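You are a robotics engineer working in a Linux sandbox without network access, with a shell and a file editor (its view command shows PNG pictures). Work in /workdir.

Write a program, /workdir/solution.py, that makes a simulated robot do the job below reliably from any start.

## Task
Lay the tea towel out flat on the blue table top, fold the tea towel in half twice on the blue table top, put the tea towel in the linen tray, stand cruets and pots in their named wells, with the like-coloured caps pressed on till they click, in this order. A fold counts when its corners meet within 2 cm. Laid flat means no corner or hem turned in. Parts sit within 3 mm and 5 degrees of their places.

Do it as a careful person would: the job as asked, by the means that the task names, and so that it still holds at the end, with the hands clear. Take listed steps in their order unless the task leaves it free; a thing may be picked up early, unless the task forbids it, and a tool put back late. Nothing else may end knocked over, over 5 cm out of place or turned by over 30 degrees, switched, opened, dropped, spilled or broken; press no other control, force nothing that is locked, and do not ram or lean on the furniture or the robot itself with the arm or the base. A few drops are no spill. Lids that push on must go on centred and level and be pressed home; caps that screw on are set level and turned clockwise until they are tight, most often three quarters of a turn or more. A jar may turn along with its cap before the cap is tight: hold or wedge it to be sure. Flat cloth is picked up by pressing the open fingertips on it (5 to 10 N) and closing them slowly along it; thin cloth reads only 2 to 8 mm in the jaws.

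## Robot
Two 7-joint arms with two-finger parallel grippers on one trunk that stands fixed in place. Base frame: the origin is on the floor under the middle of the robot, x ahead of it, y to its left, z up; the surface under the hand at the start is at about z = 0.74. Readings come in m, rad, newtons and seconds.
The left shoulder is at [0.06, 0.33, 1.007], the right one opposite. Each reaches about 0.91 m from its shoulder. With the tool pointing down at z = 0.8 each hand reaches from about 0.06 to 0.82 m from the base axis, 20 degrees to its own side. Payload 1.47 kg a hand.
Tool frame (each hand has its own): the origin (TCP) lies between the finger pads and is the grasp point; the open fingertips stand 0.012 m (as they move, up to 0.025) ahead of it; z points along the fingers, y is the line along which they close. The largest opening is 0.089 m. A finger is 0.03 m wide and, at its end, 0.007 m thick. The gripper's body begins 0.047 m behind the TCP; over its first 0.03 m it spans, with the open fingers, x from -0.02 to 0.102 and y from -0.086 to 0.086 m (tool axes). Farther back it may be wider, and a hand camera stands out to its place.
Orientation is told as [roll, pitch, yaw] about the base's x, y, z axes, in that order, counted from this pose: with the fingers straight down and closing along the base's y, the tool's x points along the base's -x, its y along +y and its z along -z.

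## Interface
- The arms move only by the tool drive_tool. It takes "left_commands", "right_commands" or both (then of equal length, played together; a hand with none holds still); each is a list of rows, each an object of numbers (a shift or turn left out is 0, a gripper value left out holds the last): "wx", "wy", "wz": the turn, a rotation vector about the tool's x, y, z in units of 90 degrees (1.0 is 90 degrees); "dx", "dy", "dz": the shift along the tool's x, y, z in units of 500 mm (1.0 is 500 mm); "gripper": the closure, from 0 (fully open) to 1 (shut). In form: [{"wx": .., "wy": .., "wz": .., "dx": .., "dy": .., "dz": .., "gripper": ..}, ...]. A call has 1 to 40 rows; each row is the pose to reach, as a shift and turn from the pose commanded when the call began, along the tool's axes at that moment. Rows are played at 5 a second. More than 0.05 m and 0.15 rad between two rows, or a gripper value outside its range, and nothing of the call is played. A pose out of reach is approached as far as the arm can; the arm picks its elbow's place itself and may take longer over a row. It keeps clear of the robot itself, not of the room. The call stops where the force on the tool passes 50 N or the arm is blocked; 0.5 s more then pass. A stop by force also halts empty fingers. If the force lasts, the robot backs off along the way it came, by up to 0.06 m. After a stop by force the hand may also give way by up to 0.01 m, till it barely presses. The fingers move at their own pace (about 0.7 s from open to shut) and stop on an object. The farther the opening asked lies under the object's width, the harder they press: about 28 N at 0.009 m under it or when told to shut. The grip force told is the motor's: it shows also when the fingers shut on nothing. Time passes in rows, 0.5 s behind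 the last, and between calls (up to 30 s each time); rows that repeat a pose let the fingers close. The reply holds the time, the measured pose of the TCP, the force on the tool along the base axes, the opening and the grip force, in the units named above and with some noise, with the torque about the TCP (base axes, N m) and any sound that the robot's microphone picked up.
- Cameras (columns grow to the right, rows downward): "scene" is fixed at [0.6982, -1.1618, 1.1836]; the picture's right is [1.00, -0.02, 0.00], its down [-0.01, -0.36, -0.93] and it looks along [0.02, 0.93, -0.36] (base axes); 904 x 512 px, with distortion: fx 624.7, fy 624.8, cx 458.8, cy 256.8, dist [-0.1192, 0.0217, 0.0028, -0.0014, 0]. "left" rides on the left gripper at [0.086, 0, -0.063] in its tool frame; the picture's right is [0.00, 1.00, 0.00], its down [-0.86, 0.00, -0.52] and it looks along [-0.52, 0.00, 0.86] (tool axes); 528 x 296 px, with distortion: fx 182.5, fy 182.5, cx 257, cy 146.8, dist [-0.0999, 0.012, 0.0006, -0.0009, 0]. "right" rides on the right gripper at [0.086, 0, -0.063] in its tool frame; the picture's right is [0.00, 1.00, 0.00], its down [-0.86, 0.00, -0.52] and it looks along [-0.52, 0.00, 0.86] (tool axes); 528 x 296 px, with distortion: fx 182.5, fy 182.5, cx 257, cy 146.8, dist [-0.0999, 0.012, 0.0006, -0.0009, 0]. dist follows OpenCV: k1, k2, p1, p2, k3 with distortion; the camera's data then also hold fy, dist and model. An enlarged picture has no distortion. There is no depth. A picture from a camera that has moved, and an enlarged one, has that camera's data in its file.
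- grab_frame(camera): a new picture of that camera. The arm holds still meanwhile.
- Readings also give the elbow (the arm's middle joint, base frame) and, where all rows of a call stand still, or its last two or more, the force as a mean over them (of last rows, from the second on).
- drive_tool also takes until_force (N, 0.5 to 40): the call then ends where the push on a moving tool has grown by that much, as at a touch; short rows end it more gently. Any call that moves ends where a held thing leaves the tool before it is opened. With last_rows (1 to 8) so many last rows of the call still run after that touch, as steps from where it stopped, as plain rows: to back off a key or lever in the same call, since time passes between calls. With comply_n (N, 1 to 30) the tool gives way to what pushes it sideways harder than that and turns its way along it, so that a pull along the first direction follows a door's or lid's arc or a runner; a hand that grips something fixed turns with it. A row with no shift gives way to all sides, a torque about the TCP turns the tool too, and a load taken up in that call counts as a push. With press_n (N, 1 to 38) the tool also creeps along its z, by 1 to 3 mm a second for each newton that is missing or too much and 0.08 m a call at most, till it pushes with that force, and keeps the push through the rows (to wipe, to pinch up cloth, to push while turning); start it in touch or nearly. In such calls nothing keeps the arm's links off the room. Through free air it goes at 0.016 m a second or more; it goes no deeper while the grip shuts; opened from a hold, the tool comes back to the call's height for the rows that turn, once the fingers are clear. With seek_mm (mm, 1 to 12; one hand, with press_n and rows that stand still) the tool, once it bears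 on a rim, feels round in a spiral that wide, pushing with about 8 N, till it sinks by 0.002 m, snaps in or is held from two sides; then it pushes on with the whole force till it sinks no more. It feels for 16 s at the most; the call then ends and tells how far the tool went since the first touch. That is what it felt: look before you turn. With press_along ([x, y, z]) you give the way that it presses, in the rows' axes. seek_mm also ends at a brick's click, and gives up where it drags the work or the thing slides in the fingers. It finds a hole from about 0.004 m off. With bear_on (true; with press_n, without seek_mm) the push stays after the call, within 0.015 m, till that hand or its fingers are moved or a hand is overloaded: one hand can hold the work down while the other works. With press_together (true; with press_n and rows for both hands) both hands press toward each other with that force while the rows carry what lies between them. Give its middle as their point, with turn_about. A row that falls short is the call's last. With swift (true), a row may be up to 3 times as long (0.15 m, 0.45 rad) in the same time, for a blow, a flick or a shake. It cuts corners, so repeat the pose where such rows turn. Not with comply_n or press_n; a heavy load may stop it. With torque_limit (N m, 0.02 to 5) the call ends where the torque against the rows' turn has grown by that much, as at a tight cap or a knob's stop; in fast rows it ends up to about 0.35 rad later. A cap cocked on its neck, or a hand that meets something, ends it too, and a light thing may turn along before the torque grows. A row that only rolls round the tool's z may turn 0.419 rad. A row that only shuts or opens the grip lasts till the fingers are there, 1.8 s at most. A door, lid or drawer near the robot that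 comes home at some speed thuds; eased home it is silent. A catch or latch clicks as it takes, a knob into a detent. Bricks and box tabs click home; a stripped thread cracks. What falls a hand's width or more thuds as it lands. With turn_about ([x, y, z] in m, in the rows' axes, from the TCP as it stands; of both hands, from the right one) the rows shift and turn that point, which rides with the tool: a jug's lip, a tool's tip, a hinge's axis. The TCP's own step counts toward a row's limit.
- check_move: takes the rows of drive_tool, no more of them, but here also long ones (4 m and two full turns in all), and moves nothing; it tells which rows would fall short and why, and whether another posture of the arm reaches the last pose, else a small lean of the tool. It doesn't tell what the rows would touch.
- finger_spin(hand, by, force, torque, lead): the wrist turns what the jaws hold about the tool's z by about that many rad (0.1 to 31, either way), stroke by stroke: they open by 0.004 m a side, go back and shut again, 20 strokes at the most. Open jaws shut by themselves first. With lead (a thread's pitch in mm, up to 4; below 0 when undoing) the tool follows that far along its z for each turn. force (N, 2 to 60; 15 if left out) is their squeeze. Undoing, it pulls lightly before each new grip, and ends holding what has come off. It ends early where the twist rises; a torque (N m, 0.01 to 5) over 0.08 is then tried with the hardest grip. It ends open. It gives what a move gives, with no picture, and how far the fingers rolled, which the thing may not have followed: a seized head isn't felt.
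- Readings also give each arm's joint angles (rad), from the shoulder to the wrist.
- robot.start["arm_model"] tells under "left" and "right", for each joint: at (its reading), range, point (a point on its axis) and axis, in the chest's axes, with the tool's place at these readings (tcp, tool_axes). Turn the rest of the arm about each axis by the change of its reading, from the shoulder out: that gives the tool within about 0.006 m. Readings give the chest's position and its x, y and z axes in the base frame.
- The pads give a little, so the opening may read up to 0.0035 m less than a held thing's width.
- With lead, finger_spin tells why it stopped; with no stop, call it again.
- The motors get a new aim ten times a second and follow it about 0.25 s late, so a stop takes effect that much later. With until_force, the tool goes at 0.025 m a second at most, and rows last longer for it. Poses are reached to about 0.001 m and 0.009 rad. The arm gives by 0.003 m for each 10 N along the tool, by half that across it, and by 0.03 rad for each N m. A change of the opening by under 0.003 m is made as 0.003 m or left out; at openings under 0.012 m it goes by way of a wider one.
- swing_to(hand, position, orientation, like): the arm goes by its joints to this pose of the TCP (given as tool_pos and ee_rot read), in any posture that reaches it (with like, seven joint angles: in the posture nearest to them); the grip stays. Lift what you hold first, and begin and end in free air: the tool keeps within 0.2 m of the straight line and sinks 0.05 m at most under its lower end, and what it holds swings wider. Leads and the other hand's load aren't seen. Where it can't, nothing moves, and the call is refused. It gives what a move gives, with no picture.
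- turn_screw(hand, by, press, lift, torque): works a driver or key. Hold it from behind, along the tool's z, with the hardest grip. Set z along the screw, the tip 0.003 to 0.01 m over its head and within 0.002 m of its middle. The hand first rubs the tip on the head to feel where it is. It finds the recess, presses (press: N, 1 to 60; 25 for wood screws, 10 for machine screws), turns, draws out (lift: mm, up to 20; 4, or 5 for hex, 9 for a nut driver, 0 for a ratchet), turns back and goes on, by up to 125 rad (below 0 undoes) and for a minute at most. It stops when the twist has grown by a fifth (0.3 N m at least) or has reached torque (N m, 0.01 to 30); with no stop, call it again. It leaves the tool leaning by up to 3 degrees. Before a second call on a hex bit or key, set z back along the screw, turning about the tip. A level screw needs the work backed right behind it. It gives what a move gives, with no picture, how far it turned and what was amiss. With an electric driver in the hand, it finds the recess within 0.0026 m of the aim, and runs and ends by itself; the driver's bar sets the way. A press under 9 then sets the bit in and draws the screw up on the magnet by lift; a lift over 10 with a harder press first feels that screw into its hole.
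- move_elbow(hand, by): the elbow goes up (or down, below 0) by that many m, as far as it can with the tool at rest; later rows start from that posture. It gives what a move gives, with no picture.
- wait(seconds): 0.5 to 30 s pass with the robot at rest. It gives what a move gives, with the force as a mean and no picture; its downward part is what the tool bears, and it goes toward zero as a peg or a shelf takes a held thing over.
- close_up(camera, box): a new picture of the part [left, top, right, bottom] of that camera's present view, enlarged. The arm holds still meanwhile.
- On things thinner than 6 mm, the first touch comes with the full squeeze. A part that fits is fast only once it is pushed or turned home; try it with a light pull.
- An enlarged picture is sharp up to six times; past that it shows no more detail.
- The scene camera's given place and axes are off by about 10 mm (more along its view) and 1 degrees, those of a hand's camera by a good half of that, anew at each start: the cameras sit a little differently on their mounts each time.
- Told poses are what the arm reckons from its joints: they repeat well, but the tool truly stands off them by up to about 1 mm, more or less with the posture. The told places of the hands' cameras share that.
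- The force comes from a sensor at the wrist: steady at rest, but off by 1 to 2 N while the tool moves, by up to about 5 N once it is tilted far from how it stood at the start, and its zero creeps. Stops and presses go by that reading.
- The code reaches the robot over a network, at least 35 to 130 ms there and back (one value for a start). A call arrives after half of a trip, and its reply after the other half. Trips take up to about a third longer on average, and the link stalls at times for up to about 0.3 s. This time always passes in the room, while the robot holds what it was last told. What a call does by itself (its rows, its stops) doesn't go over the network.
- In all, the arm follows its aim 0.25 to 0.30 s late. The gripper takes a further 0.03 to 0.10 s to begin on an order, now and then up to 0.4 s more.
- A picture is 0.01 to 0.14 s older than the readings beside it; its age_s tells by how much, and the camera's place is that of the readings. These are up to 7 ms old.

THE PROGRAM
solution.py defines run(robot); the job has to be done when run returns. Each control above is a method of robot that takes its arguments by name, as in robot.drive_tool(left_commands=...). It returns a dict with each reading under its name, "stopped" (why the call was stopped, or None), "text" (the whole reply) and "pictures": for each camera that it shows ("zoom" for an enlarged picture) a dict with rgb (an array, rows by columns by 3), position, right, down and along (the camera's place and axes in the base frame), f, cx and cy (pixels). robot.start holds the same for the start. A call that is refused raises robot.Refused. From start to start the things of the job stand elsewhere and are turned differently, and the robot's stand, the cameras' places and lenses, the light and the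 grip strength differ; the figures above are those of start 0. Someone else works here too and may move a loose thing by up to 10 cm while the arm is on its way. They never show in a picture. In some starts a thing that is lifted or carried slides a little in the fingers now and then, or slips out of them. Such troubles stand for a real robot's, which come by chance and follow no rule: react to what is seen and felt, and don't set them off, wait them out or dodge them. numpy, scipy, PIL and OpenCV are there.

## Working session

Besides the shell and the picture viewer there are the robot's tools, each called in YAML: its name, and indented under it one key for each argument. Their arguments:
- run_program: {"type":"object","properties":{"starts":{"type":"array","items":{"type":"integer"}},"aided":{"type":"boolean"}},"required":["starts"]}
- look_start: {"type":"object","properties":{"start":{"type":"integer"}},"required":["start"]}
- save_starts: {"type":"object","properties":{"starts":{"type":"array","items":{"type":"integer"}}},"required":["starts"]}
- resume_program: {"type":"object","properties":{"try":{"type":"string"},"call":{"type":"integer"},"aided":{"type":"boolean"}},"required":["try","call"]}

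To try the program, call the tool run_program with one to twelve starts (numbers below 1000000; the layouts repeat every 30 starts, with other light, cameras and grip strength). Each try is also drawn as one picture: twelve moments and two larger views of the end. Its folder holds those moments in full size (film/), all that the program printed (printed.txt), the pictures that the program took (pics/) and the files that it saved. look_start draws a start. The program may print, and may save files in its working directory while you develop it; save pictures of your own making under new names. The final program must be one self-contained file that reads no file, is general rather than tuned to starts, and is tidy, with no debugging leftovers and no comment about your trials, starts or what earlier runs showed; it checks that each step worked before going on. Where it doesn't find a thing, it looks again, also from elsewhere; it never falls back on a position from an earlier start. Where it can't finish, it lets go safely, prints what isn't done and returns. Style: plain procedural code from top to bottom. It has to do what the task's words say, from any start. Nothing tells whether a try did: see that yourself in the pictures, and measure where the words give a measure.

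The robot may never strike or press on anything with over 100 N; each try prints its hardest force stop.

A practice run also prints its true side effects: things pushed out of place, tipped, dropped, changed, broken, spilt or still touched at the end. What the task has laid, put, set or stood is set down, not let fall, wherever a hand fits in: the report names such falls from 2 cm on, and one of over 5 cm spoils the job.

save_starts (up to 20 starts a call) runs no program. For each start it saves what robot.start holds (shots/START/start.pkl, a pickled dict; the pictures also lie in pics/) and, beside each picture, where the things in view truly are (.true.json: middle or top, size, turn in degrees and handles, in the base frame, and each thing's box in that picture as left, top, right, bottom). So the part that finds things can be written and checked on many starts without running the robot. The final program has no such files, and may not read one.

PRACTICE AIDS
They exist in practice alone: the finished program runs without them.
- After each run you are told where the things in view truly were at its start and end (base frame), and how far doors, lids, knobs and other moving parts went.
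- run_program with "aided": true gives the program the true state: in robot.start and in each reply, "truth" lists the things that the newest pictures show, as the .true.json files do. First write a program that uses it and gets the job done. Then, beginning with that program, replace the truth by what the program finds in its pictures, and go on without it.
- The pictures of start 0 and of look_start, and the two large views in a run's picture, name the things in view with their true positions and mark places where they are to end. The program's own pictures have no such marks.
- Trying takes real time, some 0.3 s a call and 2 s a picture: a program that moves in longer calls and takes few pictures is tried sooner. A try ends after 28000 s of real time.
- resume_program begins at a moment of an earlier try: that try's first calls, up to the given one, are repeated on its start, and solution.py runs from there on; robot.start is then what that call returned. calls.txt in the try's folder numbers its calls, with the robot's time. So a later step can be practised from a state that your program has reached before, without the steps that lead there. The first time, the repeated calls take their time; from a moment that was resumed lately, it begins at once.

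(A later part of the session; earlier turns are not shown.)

```bash
cd /workdir && ls && wc -l src/*.py && cat src/10_core.py src/20_see.py
```

```text
build.py
dev
lay.png
lay.py
lg.py
m0.png
m1.png
m2.png
mont.py
om.py
ortho.py
pics
room.py
runs
shots
sl.py
sm.py
solution.py
src
start0
t
tab.py
v.png
zm.py
  272 src/10_core.py
  103 src/20_see.py
  245 src/30_find.py
  100 src/35_survey.py
  262 src/40_cloth.py
  291 src/50_items.py
   57 src/80_dev.py
   70 src/85_fold.py
   17 src/90_exp.py
   24 src/91_data.py
   18 src/92_dry.py
   17 src/93_slip.py
 1476 total
"""Spread, fold and put away the tea towel, then fill the cruet stand and cap the cruets."""
import itertools
import math

import cv2
import numpy as np
from scipy import ndimage
from scipy.optimize import least_squares
from scipy.spatial.transform import Rotation

HANDS = ("left", "right")
SIDE = {"left": 1, "right": -1}
OTHER = {"left": "right", "right": "left"}
SHOULDER = {"left": np.array([0.06, 0.33, 1.007]), "right": np.array([0.06, -0.33, 1.007])}
REST = {"left": [0.42, 0.3, 1.12], "right": [0.37, -0.52, 1.12]}
TOOL_DOWN = np.diag([-1.0, 1.0, -1.0])
CAMERA_IN_TOOL = np.array([0.086, 0.0, -0.063])
CAMERA_PITCH = 31.1
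FINGERTIP = 0.025
FULL_GAP = 0.089
TABLE_Z = 0.74
SAFE_HEIGHT = 0.135

state = {}


class Trouble(Exception):
    """A step did not go as planned."""


class Slipped(Trouble):
    """What a hand held has left it."""


# ---------------------------------------------------------------- geometry

def unit(vector):
    return np.asarray(vector, float) / (np.linalg.norm(vector) + 1e-12)


def heading(degrees):
    return np.array([math.cos(math.radians(degrees)), math.sin(math.radians(degrees))])


def bearing(vector):
    return math.degrees(math.atan2(vector[1], vector[0]))


def wrap(degrees, period=360):
    return (degrees + period / 2) % period - period / 2


def above(point, height):
    """The point at this height over the table top."""
    return np.array([point[0], point[1], TABLE_Z + height])


def distance(a, b):
    return float(np.linalg.norm(np.asarray(a)[:2] - np.asarray(b)[:2]))


def rectangle(centre, size, yaw):
    along, across = heading(yaw) * size[0] / 2, heading(yaw + 90) * size[1] / 2
    return np.array([centre[:2] + i * along + j * across for i, j in ((-1, 1), (-1, -1), (1, -1), (1, 1))])


def separation(first, second):
    """The gap between two convex outlines; below zero where they overlap."""
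    gaps = []
    for one, two in ((first, second), (second, first)):
        for a, b in zip(one, np.roll(one, -1, axis=0)):
            if distance(a, b) > 1e-9:
                normal = unit([b[1] - a[1], a[0] - b[0]])
                normal *= np.sign(normal @ (a - one.mean(axis=0)))
                gaps.append(((two - a) @ normal).min())
    return max(gaps)


def lean(tilt, toward):
    """The turn that swings downward fingers by `tilt` toward an azimuth."""
    return Rotation.from_rotvec(np.append(heading(toward - 90), 0) * math.radians(tilt)).as_matrix()


def about_z(degrees):
    return Rotation.from_euler("z", degrees, degrees=True).as_matrix()


def attitude(azimuth, tilt=0.0):
    """Tool axes with the camera on the side `azimuth` and the fingers leaning that way by `tilt`."""
    return lean(tilt, azimuth) @ about_z(azimuth + 180) @ TOOL_DOWN


def camera_side(axes):
    """The azimuth of the hand's camera once the lean is taken out."""
    return bearing(Rotation.align_vectors([[0, 0, -1.0]], [axes[:, 2]])[0].apply(axes[:, 0]))


def outward(hand, point):
    return bearing(np.asarray(point)[:2] - SHOULDER[hand][:2])


def wrist_offset(hand, pose):
    """From the shoulder to the wrist, for a pose of the tool."""
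    along = pose[1][:, 2]
    offset = pose[0] - 0.247 * along - SHOULDER[hand]
    return offset - 0.076 * unit(offset - along * (offset @ along))


def too_far(hand, pose, limit=0.615):
    return np.linalg.norm(wrist_offset(hand, pose)) > limit


def too_near(hand, pose):
    offset = wrist_offset(hand, pose)
    return offset[:2] @ heading(outward(hand, pose[0])) < 0.19 - max(0.0, offset[2] - 0.15) / 2


def tip_pose(hand, tip, azimuth, tilt=0, level=False):
    """The pose with the shut fingertips at `tip`, leaning outward by `tilt` or as far as the reach asks.

    With `level` both fingertips stay equally high."""
    toward = outward(hand, tip)
    if level:
        toward = azimuth if abs(wrap(azimuth - toward)) <= 90 else azimuth + 180

    def leaning(angle):
        axes = lean(angle, toward) @ attitude(azimuth)
        return np.asarray(tip) - FINGERTIP * axes[:, 2], axes

    def stretch(angle):
        return np.linalg.norm(wrist_offset(hand, leaning(angle)))

    while too_far(hand, leaning(tilt)) and tilt < 85 and stretch(tilt + 1) < stretch(tilt) - 0.0004:
        tilt += 1
    while too_near(hand, leaning(tilt)) and tilt > -25:
        tilt -= 1
    return leaning(tilt)


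def raised(pose, height):
    return pose[0] + [0, 0, height], pose[1]


# ---------------------------------------------------------------- moving

def call(control, **arguments):
    """Use a control that moves or waits, and keep its readings."""
    state["reading"] = getattr(state["robot"], control)(**arguments)
    return state["reading"]


def pose_of(hand):
    reading = state["reading"]
    axes = Rotation.from_euler("xyz", reading[hand + "_ee_rot"]).as_matrix() @ TOOL_DOWN
    return np.array(reading[hand + "_tool_pos"], float), axes


def tip_of(hand):
    position, axes = pose_of(hand)
    return position + FINGERTIP * axes[:, 2]


def azimuth_of(hand):
    return camera_side(pose_of(hand)[1])


def gap_of(hand):
    return state["reading"][hand + "_finger_gap"]


def closure(gap):
    return float(np.clip(1 - gap / FULL_GAP, 0, 1))


def row_to(origin, pose, gap=None):
    shift = origin[1].T @ (pose[0] - origin[0]) / 0.5
    turn = Rotation.from_matrix(origin[1].T @ pose[1]).as_rotvec() / (math.pi / 2)
    row = dict(zip(("dx", "dy", "dz", "wx", "wy", "wz"), map(float, np.append(shift, turn))))
    if gap is not None:
        row["gripper"] = closure(gap)
    return row


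def between(a, b, share):
    """A pose on the way from one to another; the camera never swings round past the robot's side."""
    spin = camera_side(b[1]) - camera_side(a[1])
    turn = Rotation.from_matrix((about_z(spin) @ a[1]).T @ b[1]).as_rotvec()
    return a[0] + share * (b[0] - a[0]), about_z(share * spin) @ a[1] @ Rotation.from_rotvec(share * turn).as_matrix()


def rows_needed(a, b, step):
    turns = [between(a, b, share)[1] for share in np.linspace(0, 1, 4)]
    turn = 3 * max(Rotation.from_matrix(one.T @ two).magnitude() for one, two in zip(turns, turns[1:]))
    return max(np.linalg.norm(b[0] - a[0]) / step, turn / 0.135, 1e-6)


def play(rows, **options):
    """Play rows, given for each hand as a list of (pose, gap)."""
    return call("drive_tool", **{hand + "_commands": [row_to(pose_of(hand), *row) for row in hand_rows]
                                 for hand, hand_rows in rows.items()}, **options)


def travel(ways, step=0.045, gap=None, **options):
    """Move smoothly through the poses that `ways` lists for each hand; true where a touch ended the move."""
    ways = {hand: [pose_of(hand)] + list(way) for hand, way in ways.items()}
    legs = max(len(way) for way in ways.values()) - 1
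    ways = {hand: way + [way[-1]] * (legs + 1 - len(way)) for hand, way in ways.items()}
    marks = np.cumsum([0] + [max(rows_needed(way[i], way[i + 1], step) for way in ways.values()) for i in range(legs)])
    pace = np.concatenate([[0.5], np.ones(max(0, math.ceil(marks[-1] - 1.25))), [0.5, 0.25]])
    if marks[-1] < 0.5:
        pace = np.ones(1)
    stations = np.interp(np.cumsum(pace) / pace.sum() * marks[-1], marks, np.arange(legs + 1))
    for first in range(0, len(stations), 40):
        rows = {hand: [] for hand in ways}
        for station in stations[first:first + 40]:
            leg = min(int(station), legs - 1)
            for hand, way in ways.items():
                rows[hand].append((between(way[leg], way[leg + 1], station - leg), gap))
        stopped = play(rows, **options)["stopped"]
        if stopped and "until_force" in options and "as much as was asked" in stopped:
            return True
        if stopped:
            raise (Slipped if "left the tool" in stopped else Trouble)(stopped)
        for hand in ways:
            if np.linalg.norm(pose_of(hand)[0] - rows[hand][-1][0][0]) > 0.012:
                raise Trouble(f"the {hand} hand did not get where it was sent")
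    return False


def carry(routes, **options):
    """Lead the fingertips along straight legs; `routes` lists (tip, azimuth) for each hand."""
    routes = {hand: [(tip_of(hand), azimuth_of(hand))] + list(route) for hand, route in routes.items()}
    ways = {hand: [] for hand in routes}
    for leg in range(max(len(route) for route in routes.values()) - 1):
        ends = {hand: (route[min(leg, len(route) - 1)], route[min(leg + 1, len(route) - 1)])
                for hand, route in routes.items()}
        pieces = 1 + int(max(np.linalg.norm(b[0] - a[0]) / 0.12 + abs(b[1] - a[1]) / 90 for a, b in ends.values()))
        for share in np.arange(1, pieces + 1) / pieces:
            for hand, (a, b) in ends.items():
                ways[hand].append(tip_pose(hand, a[0] + share * (b[0] - a[0]), a[1] + share * (b[1] - a[1])))
    return travel(ways, **options)


def fly(poses, gap=None):
    """Take each hand to its pose, over the top of everything on the table."""
    def high(pose):
        return raised(pose, max(0.0, TABLE_Z + SAFE_HEIGHT - pose[0][2] - FINGERTIP * pose[1][2, 2]))

    rise(poses, SAFE_HEIGHT)
    travel({hand: [high(pose), pose] for hand, pose in poses.items()}, gap=gap)


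def set_gap(hands, gap):
    call("drive_tool", **{hand + "_commands": [{"gripper": closure(gap)}] for hand in hands})


def rise(hands, height):
    """Lift the hands straight up till their fingertips are at least this high."""
    ways = {hand: [raised(pose_of(hand), TABLE_Z + height - tip_of(hand)[2])]
            for hand in hands if tip_of(hand)[2] < TABLE_Z + height - 0.01}
    if ways:
        travel(ways)


def rest(hand):
    """Take an empty hand out of the way, with the arm in the posture that reaches all over the table."""
    if np.linalg.norm(pose_of(hand)[0] - REST[hand]) > 0.01:
        rise([hand], 0.2)
        call("swing_to", hand=hand, position=REST[hand], like=[0, -0.3, 0, 1.9, 0, 1.3, 0],
             orientation=Rotation.from_matrix(attitude(0, 5) @ TOOL_DOWN).as_euler("xyz").tolist())


# ---------------------------------------------------------------- seeing

def camera_of(picture, mount=None):
    """The place and axes of a picture's camera, corrected by how it sits on its mount."""
    mount = state["mount"][picture["hand"]] if mount is None else mount
    axes = np.stack([picture["right"], picture["down"], picture["along"]], axis=1)
    return picture["position"] + axes @ mount[:3], axes @ Rotation.from_rotvec(mount[3:]).as_matrix()


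def project(picture, points):
    origin, axes = camera_of(picture)
    local = (points - origin) @ axes
    depth = np.maximum(local[..., 2], 1e-3)
    x, y = local[..., 0] / depth, local[..., 1] / depth
    if "dist" in picture:
        k1, k2, p1, p2 = picture["dist"][:4]
        r2 = np.minimum(x * x + y * y, 5.0)
        radial = 1 + k1 * r2 + k2 * r2 * r2
        x, y = (x * radial + 2 * p1 * x * y + p2 * (r2 + 2 * x * x),
                y * radial + p1 * (r2 + 2 * y * y) + 2 * p2 * x * y)
    return np.stack([picture["f"] * x + picture["cx"], picture.get("fy", picture["f"]) * y + picture["cy"]], axis=-1)


def snapshot(hand):
    return dict(state["robot"].grab_frame(camera=hand)["pictures"][hand], hand=hand, gap=gap_of(hand))


def enlargement(hand, points):
    """A picture of just the part of the hand camera's view that holds these points."""
    position, axes = pose_of(hand)
    pitch = math.radians(CAMERA_PITCH)
    lens = dict(state["lens"][hand], hand=hand, position=position + axes @ CAMERA_IN_TOOL, right=axes[:, 1],
                down=axes @ [-math.cos(pitch), 0, -math.sin(pitch)], along=axes @ [-math.sin(pitch), 0, math.cos(pitch)])
    pixels = project(lens, np.asarray(points))
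    size = np.array(lens["rgb"].shape[1::-1])
    low = np.clip(pixels.min(axis=0), 0, size - 40)
    high = np.clip(pixels.max(axis=0), low + 40, size)
    box = [int(value) for value in (*low, *high)]
    return dict(state["robot"].close_up(camera=hand, box=box)["pictures"]["zoom"], hand=hand, gap=gap_of(hand))


def ring(centre, radius, height=0.0):
    return np.array([above(centre[:2] + radius * heading(angle), height) for angle in range(0, 360, 20)])


def view_pose(hand, point, height, azimuth=None):
    """A pose from which the camera sees the point from this height, from as nearly overhead as the arm can."""
    radial = outward(hand, point)
    azimuth = radial if azimuth is None else azimuth
    for back in sorted(np.arange(-0.2, 0.45, 0.01), key=abs):
        axes = lean(math.degrees(math.atan2(back, height)), radial) @ attitude(azimuth, CAMERA_PITCH - 13)
        pose = (above(np.asarray(point)[:2] - back * heading(radial), height) - axes @ CAMERA_IN_TOOL, axes)
        if not too_far(hand, pose) and not too_near(hand, pose):
            return pose
    raise Trouble("no view of that place is in reach")


def log_colours(rgb):
    """Redness, blueness and lightness, on scales on which the light's colour is a mere offset."""
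    logs = np.log(cv2.GaussianBlur(rgb.astype(np.float32), (0, 0), 0.8) + 4)
    return np.stack([logs[..., 0] - logs[..., 1], logs[..., 2] - logs[..., 1], logs.mean(axis=2)], axis=-1)


def table_colour(picture):
    """The colour of the blue top, which is the bluest large thing in a wide view."""
    colours = log_colours(picture["rgb"]).reshape(-1, 3)
    colours = colours[colours[:, 2] > np.median(colours[:, 2]) - 0.3]
    blueness = colours[:, 1] - colours[:, 0]
    return np.median(colours[blueness > np.percentile(blueness, 90) - 0.12], axis=0)


def tints(picture):
    return log_colours(picture["rgb"]) - state["blue"][picture["hand"]]


def sample(picture, image, points):
    """An image's values at points in space, and which of them are in view and not behind the fingers."""
    pixels = project(picture, points).astype(np.float32)
    seen = np.all((pixels >= 1) & (pixels <= np.array(image.shape[1::-1]) - 2), axis=-1)
    sideways, down = np.moveaxis((pixels - [picture["cx"], picture["cy"]]) / picture["f"], -1, 0)
    seen &= (down < 0.21) | ((down < 0.65) & (np.abs(sideways) < 4 * picture["gap"] - 0.02))
    flat = np.resize(pixels, (pixels[..., 0].size // 1000 + 1, 1000, 2))
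    values = cv2.remap(image, flat, None, cv2.INTER_LINEAR).reshape(-1, *image.shape[2:])
    return values[:seen.size].reshape(*seen.shape, *image.shape[2:]), seen


def flatten(picture, image, centre, radius, cell, height=0.0):
    """Resample an image on a level square grid; gives the values, where they are in view, and the grid's points."""
    steps = np.arange(radius, -radius, -cell)
    grid = np.stack(np.meshgrid(centre[0] + steps, centre[1] + steps, [TABLE_Z + height], indexing="ij"), axis=-1)[:, :, 0]
    return (*sample(picture, image, grid), grid[..., :2])


def disc(radius):
    return cv2.getStructuringElement(cv2.MORPH_ELLIPSE, (2 * radius + 1, 2 * radius + 1))


def tidy(mask, radius):
    """The mask without specks, threads and pinholes."""
    mask = cv2.morphologyEx(mask.astype(np.uint8), cv2.MORPH_CLOSE, disc(1))
    return cv2.morphologyEx(mask, cv2.MORPH_OPEN, disc(radius)) > 0
```

```bash
cd /workdir && cat src/30_find.py src/35_survey.py
```

```text
# ---------------------------------------------------------------- finding things

CRUET = dict(radius=0.021, height=0.102, shoulder=0.07, grip=0.05, rims=((0.102, 0.0053), (0.102, 0.0075), (0.07, 0.021)))
POT = dict(radius=0.018, height=0.06, shoulder=0.05, grip=0.031, rims=((0.06, 0.012), (0.05, 0.018)))
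CAP = dict(radius=0.0135, height=0.02, shoulder=0.02, grip=0.004, rims=((0.02, 0.0133),))
SHAPE = {"oil cruet": CRUET, "vinegar cruet": CRUET, "salt pot": POT, "pepper pot": POT, "green cap": CAP, "purple cap": CAP}
COLOUR = {"oil cruet": "green", "vinegar cruet": "purple", "salt pot": "cream", "pepper pot": "dark",
          "green cap": "green", "purple cap": "purple"}
TABLE_SIZE = (0.69, 1.09)
TRAY_SIZE, TRAY_HEIGHT = (0.32, 0.24), 0.05
STAND_SIZE, STAND_HEIGHT = (0.132, 0.14), 0.024
WELL_COLUMN, WELL_ROWS, LABEL_ROWS = 0.033, (0.04, -0.03), (0.008, -0.059)


def ramp(values, low, high):
    return np.clip((values - low) / (high - low), 0, 1)


def likeness(picture, colour):
    """How well each pixel fits a named colour, from 0 to 1."""
    red, blue, light = np.moveaxis(tints(picture), -1, 0)
    hue, chroma = np.degrees(np.arctan2(blue, red)), np.hypot(red, blue)
    green = ramp(chroma, 0.15, 0.3) * ramp(np.abs(hue + 100), 36, 26)
    purple = ramp(chroma, 0.14, 0.26) * ramp(np.abs(hue - 35), 45, 32)
    if colour == "dark":
        step = int(picture["f"] / 22)
        around = cv2.resize(ndimage.percentile_filter(light[::step, ::step], 65, size=13), light.shape[::-1])
        return ramp(around - light, 0.25, 0.75) * (1 - green) * (1 - purple) * ramp(red, 0.7, 0.5)
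    if colour == "cream":
        return ramp(chroma, 0.2, 0.3) * ramp(chroma, 0.68, 0.58) * ramp(np.abs(hue + 57), 22, 14) * ramp(light, -0.95, -0.7)
    if colour == "wood":
        return ramp(np.abs(hue + 50), 24, 16)
    if colour == "blue":
        return ramp(red - blue, 0.3, 0.18) * ramp(chroma, 0.28, 0.2) * ramp(light, -1.2, -0.9)
    return green if colour == "green" else purple


def mean_seen(samples, enough=0.5):
    """The mean, for each row of sampled points, over the views that show enough of the row."""
    total = weight = 0
    for values, seen in samples:
        counts = seen.mean(axis=-1) >= enough
        total = total + counts * (values * seen).sum(axis=-1) / np.maximum(seen.sum(axis=-1), 1)
        weight = weight + counts
    return total / np.maximum(weight, 1)


def find_table(pictures):
    """The near right and the far left corner of the blue top."""
    views = [flatten(picture, likeness(picture, "blue"), (0.62, -0.3), 0.5, 0.003) for picture in pictures]
    labels = ndimage.label(tidy(mean_seen([(blue[..., None], seen[..., None]) for blue, seen, _ in views]) > 0.5, 5))[0]
    blue, grid = labels == 1 + np.argmax(np.bincount(labels.ravel())[1:]), views[0][2]
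    fronts = np.where(blue, grid[..., 0], 9).min(axis=0)[blue.sum(axis=0) > 50]
    rights = np.where(blue, grid[..., 1], 9).min(axis=1)[blue.sum(axis=1) > 50]
    corner = np.array([np.percentile(fronts, 35), np.percentile(rights, 35)])
    return corner, corner + TABLE_SIZE


def on_table(points, margin):
    low, high = np.array(state["table"])
    return np.all((points[..., :2] > low + margin) & (points[..., :2] < high - margin), axis=-1)


def local(points, place):
    """Points in the axes of a place, which is (centre, yaw)."""
    return (np.asarray(points)[..., :2] - place[0]) @ np.stack([heading(place[1]), heading(place[1] + 90)], axis=1)


def spot(place, along, across, height=0.0):
    return above(place[0] + along * heading(place[1]) + across * heading(place[1] + 90), height)


def clear_of(points, place, size):
    """How far points lie outside a rectangle."""
    beyond = np.abs(local(points, place)) - np.array(size) / 2
    return np.linalg.norm(np.maximum(beyond, 0), axis=-1) + np.minimum(beyond.max(axis=-1), 0)


def refine(score, start, reach, step):
    """The best parameters on ever finer grids round `start`, and their score."""
    best, reach, step = np.array(start, float), np.array(reach, float), np.array(step, float)
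    for _ in range(3):
        trials = best + np.array(list(itertools.product(*[np.arange(-r, r + s / 2, s) for r, s in zip(reach, step)])))
        scores = score(trials)
        best, reach, step = trials[np.argmax(scores)], step, step / 3
    return best, scores.max()


def placed(points, trials):
    """A model's points at each of many places (x, y, yaw)."""
    return np.einsum("tij,pj->tpi", about_z(trials[:, 2:]), points) + (trials * [1, 1, 0])[:, None]


def table_points(step, margin=0.0):
    low, high = state["table"]
    return np.stack(np.meshgrid(*[np.arange(a + margin, b - margin, step) for a, b in zip(low, high)]), axis=-1).reshape(-1, 2)


def tinted(pictures, images, places, height):
    """Those of the places at which, at this height, some picture shows the colour."""
    points = np.column_stack([places, np.full(len(places), TABLE_Z + height)])[None]
    return places[np.max([np.prod(sample(picture, image, points), axis=0)[0] for picture, image in zip(pictures, images)], axis=0) > 0.2]


def find_wooden(pictures, size, height, chroma, places):
    """Where among these places a wooden rectangle of this size and depth of colour lies, or None."""
    images = [likeness(picture, "wood") * ramp(np.linalg.norm(tints(picture)[..., :2], axis=-1), chroma - 0.06, chroma + 0.06)
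              for picture in pictures]
    shares = np.linspace(-1, 1, 5)
    border = np.array([(a, b) for a in shares for b in shares if max(abs(a), abs(b)) == 1])
    inner, outer = [np.array([above(point, height) for margin in margins for point in border * (np.array(size) / 2 + margin)])
                    for margins in ((-0.003, -0.01, -0.025), (0.003, 0.01, 0.025))]

    def score(trials):
        insides, outsides = [[sample(picture, image, placed(points, trials)) for picture, image in zip(pictures, images)]
                             for points in (inner, outer)]
        return mean_seen(insides, 0.7) - mean_seen(outsides)

    trials = np.array([(*place, yaw) for place in tinted(pictures, images, places, height) for yaw in range(-90, 90, 10)])
    if len(trials) == 0:
        return None
    best, fit = refine(score, trials[np.argmax(score(trials))], [0.016, 0.016, 9], [0.004, 0.004, 3])
    DEV["score"] = fit  #dev
    return (best[:2], best[2]) if fit > 0.55 else None


def find_tray(pictures):
    return find_wooden(pictures, TRAY_SIZE, TRAY_HEIGHT, 0.5, table_points(0.015, 0.11))


def find_stand(pictures):
    places = table_points(0.01, 0.05)
    return find_wooden(pictures, STAND_SIZE, STAND_HEIGHT, 0.3, places[clear_of(places, state["tray"], TRAY_SIZE) > 0.06])


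def contrast(picture, image, inner, outer):
    """How sharply the image changes between pairs of points, as a mean over each row of pairs."""
    (one, seen), (two, _) = sample(picture, image, inner), sample(picture, image, outer)
    return mean_seen([(np.sqrt(np.linalg.norm(one - two, axis=-1)), seen)], 0.2)


def fit_stand(picture, place):
    """The stand's exact place, by where its outline parts wood from table."""
    colours, camera = cv2.GaussianBlur(tints(picture)[..., :2], (0, 0), 1.0), camera_of(picture)[0]
    inner, outer = [], []
    for normal in np.array([(1, 0), (0, 1), (-1, 0), (0, -1)]):
        middle = normal * STAND_SIZE / 2
        height = 0.0 if (local(camera, place) - middle) @ normal > 0 else STAND_HEIGHT
        for share in np.linspace(-0.058, 0.058, 14):
            inner.append([*(middle + share * normal[::-1] - 0.0009 * normal), TABLE_Z + height])
            outer.append([*(middle + share * normal[::-1] + 0.0009 * normal), TABLE_Z + height])

    best, score = refine(lambda trials: contrast(picture, colours, placed(inner, trials), placed(outer, trials)),
                         [*place[0], place[1]], [0.012, 0.012, 8], [0.0015, 0.0015, 1.6])
    return (best[:2], best[2]), score


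def read_labels(picture, place):
    """Turn the stand's place till its labels lie under its wells; tell the wells apart by the length of their names."""
    light = log_colours(picture["rgb"])[..., 2]

    def lettering(turned, column, row):
        patch = [[spot(turned, column + x, row + y, STAND_HEIGHT) for x in np.arange(-0.026, 0.0261, 0.001)]
                 for y in np.arange(-0.004, 0.0041, 0.001)]
        return (sample(picture, light, np.array(patch))[0] > wood + 0.4).any(axis=0).mean()

    top, seen, grid = flatten(picture, light, place[0], 0.06, 0.002, STAND_HEIGHT)
    wood = np.percentile(top[seen & (clear_of(grid, place, STAND_SIZE) < 0)], 65)
    readings = []
    for turn in (0, 90, 180, 270):
        turned = (place[0], wrap(place[1] + turn))
        readings.append((np.array([[lettering(turned, side * WELL_COLUMN, row) for side in (-1, 1)] for row in LABEL_ROWS]), turned))
    lengths, place = max(readings, key=lambda reading: reading[0].min() + reading[0].mean())
    if lengths.min() < 0.2:
        raise Trouble("the names on the stand cannot be read")
    wells = {}
    for row, pair, names in zip(WELL_ROWS, lengths, (("oil cruet", "vinegar cruet"), ("salt pot", "pepper pot"))):
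        wells.update({name: (WELL_COLUMN * (2 * side - 1), row) for name, side in zip(names, np.argsort(pair))})
    return place, wells


def behind_others(camera, points, name):
    """Which points line up, for a camera, with a taller thing whose place is known."""
    hidden = np.zeros(points.shape[:-1], bool)
    for other, place in state["things"].items():
        shape = SHAPE[other]
        if shape["height"] > SHAPE[name]["height"]:
            for height in np.linspace(0, shape["height"], 6):
                crossing = camera + (points - camera) * (camera[2] - TABLE_Z - height) / (camera[2] - points[..., 2:])
                hidden |= np.linalg.norm(crossing[..., :2] - place, axis=-1) < shape["radius"] * (1.15 if height < 0.09 else 0.7)
    return hidden


def upright_fit(picture, image, name, places, floor):
    """For each place, how a thing standing there stands out in a likeness image, sampled over its body."""
    shape, camera = SHAPE[name], camera_of(picture)[0]
    radius, heights = shape["radius"], floor + shape["shoulder"] * np.array([0.2, 0.5, 0.8, 1.0])
    away = (places - camera[:2]) / (np.linalg.norm(places - camera[:2], axis=1, keepdims=True) + 1e-9)

    def values(offsets):
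        points = np.stack([np.column_stack([places + ahead * away + aside * away[:, ::-1] * [1, -1], np.full(len(places), TABLE_Z + z)])
                           for ahead, aside, z in offsets], axis=1)
        found, seen = sample(picture, image, points)
        return found, seen & ~behind_others(camera, points, name)

    inside, seen = values([(0, side * 0.65 * radius, z) for z in heights for side in (-1, 0, 1)]
                          + [(-0.65 * radius, 0, heights[0]), (0.65 * radius, 0, heights[-1]), (0, 0, floor + 0.9 * shape["height"])])
    wide = radius + 0.006
    outside = values([(0, side * wide, z) for z in heights[1:] for side in (-1, 1)]
                     + [(-wide, 0, floor), (wide, 0, floor + shape["height"])] * 2)[0]
    return inside - outside.mean(axis=1, keepdims=True), seen


def find_upright(pictures, name, near=(0.62, -0.2), reach=0.5):
    """Where on the open table, within reach of a point, a thing stands; None if it is not seen there."""
    images = [likeness(picture, COLOUR[name]) for picture in pictures]
    places = table_points(0.003, -0.01)
    places = places[(np.linalg.norm(places - near, axis=1) < reach) & (clear_of(places, state["tray"], TRAY_SIZE) > 0.005)
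                    & (clear_of(places, state["stand"], STAND_SIZE) > 0.005)]
    places = tinted(pictures, images, places, SHAPE[name]["height"] / 3) if len(places) else places
    if len(places) == 0:
        return None
    scores = mean_seen([upright_fit(picture, image, name, places, 0.0) for picture, image in zip(pictures, images)], 0.6)
    best = (scores > scores.max() - 0.06) & (np.linalg.norm(places - places[np.argmax(scores)], axis=1) < 0.025)
    DEV["score"] = scores.max()  #dev
    return places[best].mean(axis=0) if scores.max() > 0.55 else None


def fit_upright(picture, name, place, floor=0.0):
    """The exact place of a round thing, by its rims and its outline."""
    shape, colours = SHAPE[name], log_colours(picture["rgb"])
    facing = bearing(camera_of(picture)[0][:2] - place)
    marks = [(height, radius, angle) for height, radius in shape["rims"] for angle in range(0, 360, 10)]
    marks += [(height, shape["radius"], facing + angle) for height in np.linspace(0.4, 1, 8) * shape["shoulder"] for angle in (-85, 85)]
    marks += [(0, shape["radius"], facing + angle) for angle in range(-80, 81, 10) if floor == 0]
    inner, outer = [np.array([above((radius + offset) * heading(angle), floor + height) for height, radius, angle in marks])
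                    for offset in (-0.0007, 0.0007)]

    def score(trials):
        shifts = np.column_stack([trials, np.zeros(len(trials))])[:, None]
        return contrast(picture, colours, inner + shifts, outer + shifts)

    return refine(score, place, [0.0099, 0.0099], [0.0009, 0.0009])[0]


# ---------------------------------------------------------------- getting to know the table

def search(hand, what, find, pictures=()):
    """Look from one place after another till `find` makes the thing out in the pictures."""
    found = find(pictures) if pictures else None
    for ahead, aside, height, azimuth in ((0.6, 0.33, 0.5, 0), (0.5, 0.42, 0.36, 70), (0.5, 0.15, 0.36, -70), (0.72, 0.3, 0.36, 0)):
        if found is not None:
            return found
        fly({hand: view_pose(hand, (ahead, min(aside * SIDE[hand], 0.24)), height, azimuth)})
        found = find([snapshot(hand)])
    if found is None:
        raise Trouble(f"the {what} is not to be seen")
    return found


def close_view(hand, name, place, floor=0.0):
    shape = SHAPE[name]
    return enlargement(hand, np.vstack([ring(place, shape["radius"] + 0.025, floor + height) for height in (0, shape["height"])]))


def measure(picture, name):
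    """The exact place of a thing that stands about where it was last seen, or None."""
    rough = find_upright([picture], name, state["things"][name], 0.025)
    return None if rough is None else fit_upright(picture, name, rough)


def sightings(hand, names):
    """The direction, in the camera's axes, to the top of each of these things that the hand can see."""
    for name in names:
        picture = close_view(hand, name, state["things"][name])
        place = measure(picture, name)
        DEV.setdefault("shots", []).append(dict(picture, tag="cal " + name, truth=DEV.get("truth")))  #dev
        if place is not None:
            origin, axes = camera_of(picture)
            yield name, picture, unit((above(place, SHAPE[name]["height"]) - origin) @ axes)


def fit_mounts(seen):
    """Work out how the cameras sit on their mounts, so that all sightings agree on where the things stand."""
    names = list(state["things"])
    start = np.concatenate([np.zeros(12)] + [state["things"][name] for name in names])
    leeway = ([0.008] * 3 + [0.015] * 3) * 2 + [0.05] * 2 * len(names)

    def unpack(values):
        return dict(zip(HANDS, values[:12].reshape(2, 6))), dict(zip(names, values[12:].reshape(-1, 2)))

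    def misses(values):
        mounts, places = unpack(values)
        found = [(values - start) / leeway]
        for name, picture, direction in seen:
            origin, axes = camera_of(picture, mounts[picture["hand"]])
            found.append((unit((above(places[name], SHAPE[name]["height"]) - origin) @ axes) - direction) / 0.0015)
        return np.concatenate(found)

    values = start
    for loss in ("soft_l1", "cauchy"):
        values = least_squares(misses, values, loss=loss, x_scale=0.01).x
    print("CAL", len(seen), np.round(np.linalg.norm(misses(values)[len(start):].reshape(-1, 3), axis=1) * 1.5).astype(int).tolist(), np.round(values[:12] * 1000))  #dev
    state["mount"], state["things"] = unpack(values)


def calibrate():
    """Look at the small things from several sides with each hand, and correct the cameras by that."""
    seen = []
    for hand, count, middle in (("right", 6, (0.45, -0.33)), ("left", 3, (0.45, 0.0))):
        names = sorted(SHAPE, key=lambda name: distance(state["things"][name], middle))[:count]
        centre = np.mean([state["things"][name] for name in names[:count - 1]], axis=0)
        for azimuth, height in ((70, 0.28), (-20, 0.42), (-100, 0.28)):
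            fly({hand: view_pose(hand, centre, height, azimuth)})
            seen += sightings(hand, names)
        rest(hand)
    fit_mounts(seen)


def locate_tray(pictures=()):
    centre = search("left", "linen tray", find_tray, pictures)[0]
    fly({"left": view_pose("left", (centre[0] - 0.02, min(centre[1], state["table"][1][1] - 0.27)), 0.45, 0)})
    state["tray"] = search("left", "linen tray", find_tray, [snapshot("left")])


def survey():
    """Find the table, the tray, the stand and the small things."""
    pictures = {hand: [] for hand in HANDS}
    for ahead, height in ((0.62, 0.55), (0.56, 0.32)):
        fly({hand: view_pose(hand, (ahead, aside), height, 0) for hand, aside in (("left", 0.24), ("right", -0.33))})
        for hand in HANDS:
            pictures[hand].append(snapshot(hand))
    state["lens"] = {hand: pictures[hand][0] for hand in HANDS}
    state["blue"] = {hand: table_colour(pictures[hand][0]) for hand in HANDS}
    state["table"] = find_table(pictures["right"])
    state["tray"] = search("left", "linen tray", find_tray, pictures["left"])
    state["stand"] = search("right", "cruet stand", find_stand, pictures["right"])
    for name in SHAPE:
        state["things"][name] = search("right", name, lambda views: find_upright(views, name), pictures["right"])
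    calibrate()
    state["table"] = find_table(pictures["right"])
    state["stand"] = find_stand(pictures["right"]) or state["stand"]
    locate_tray(pictures["left"])
```

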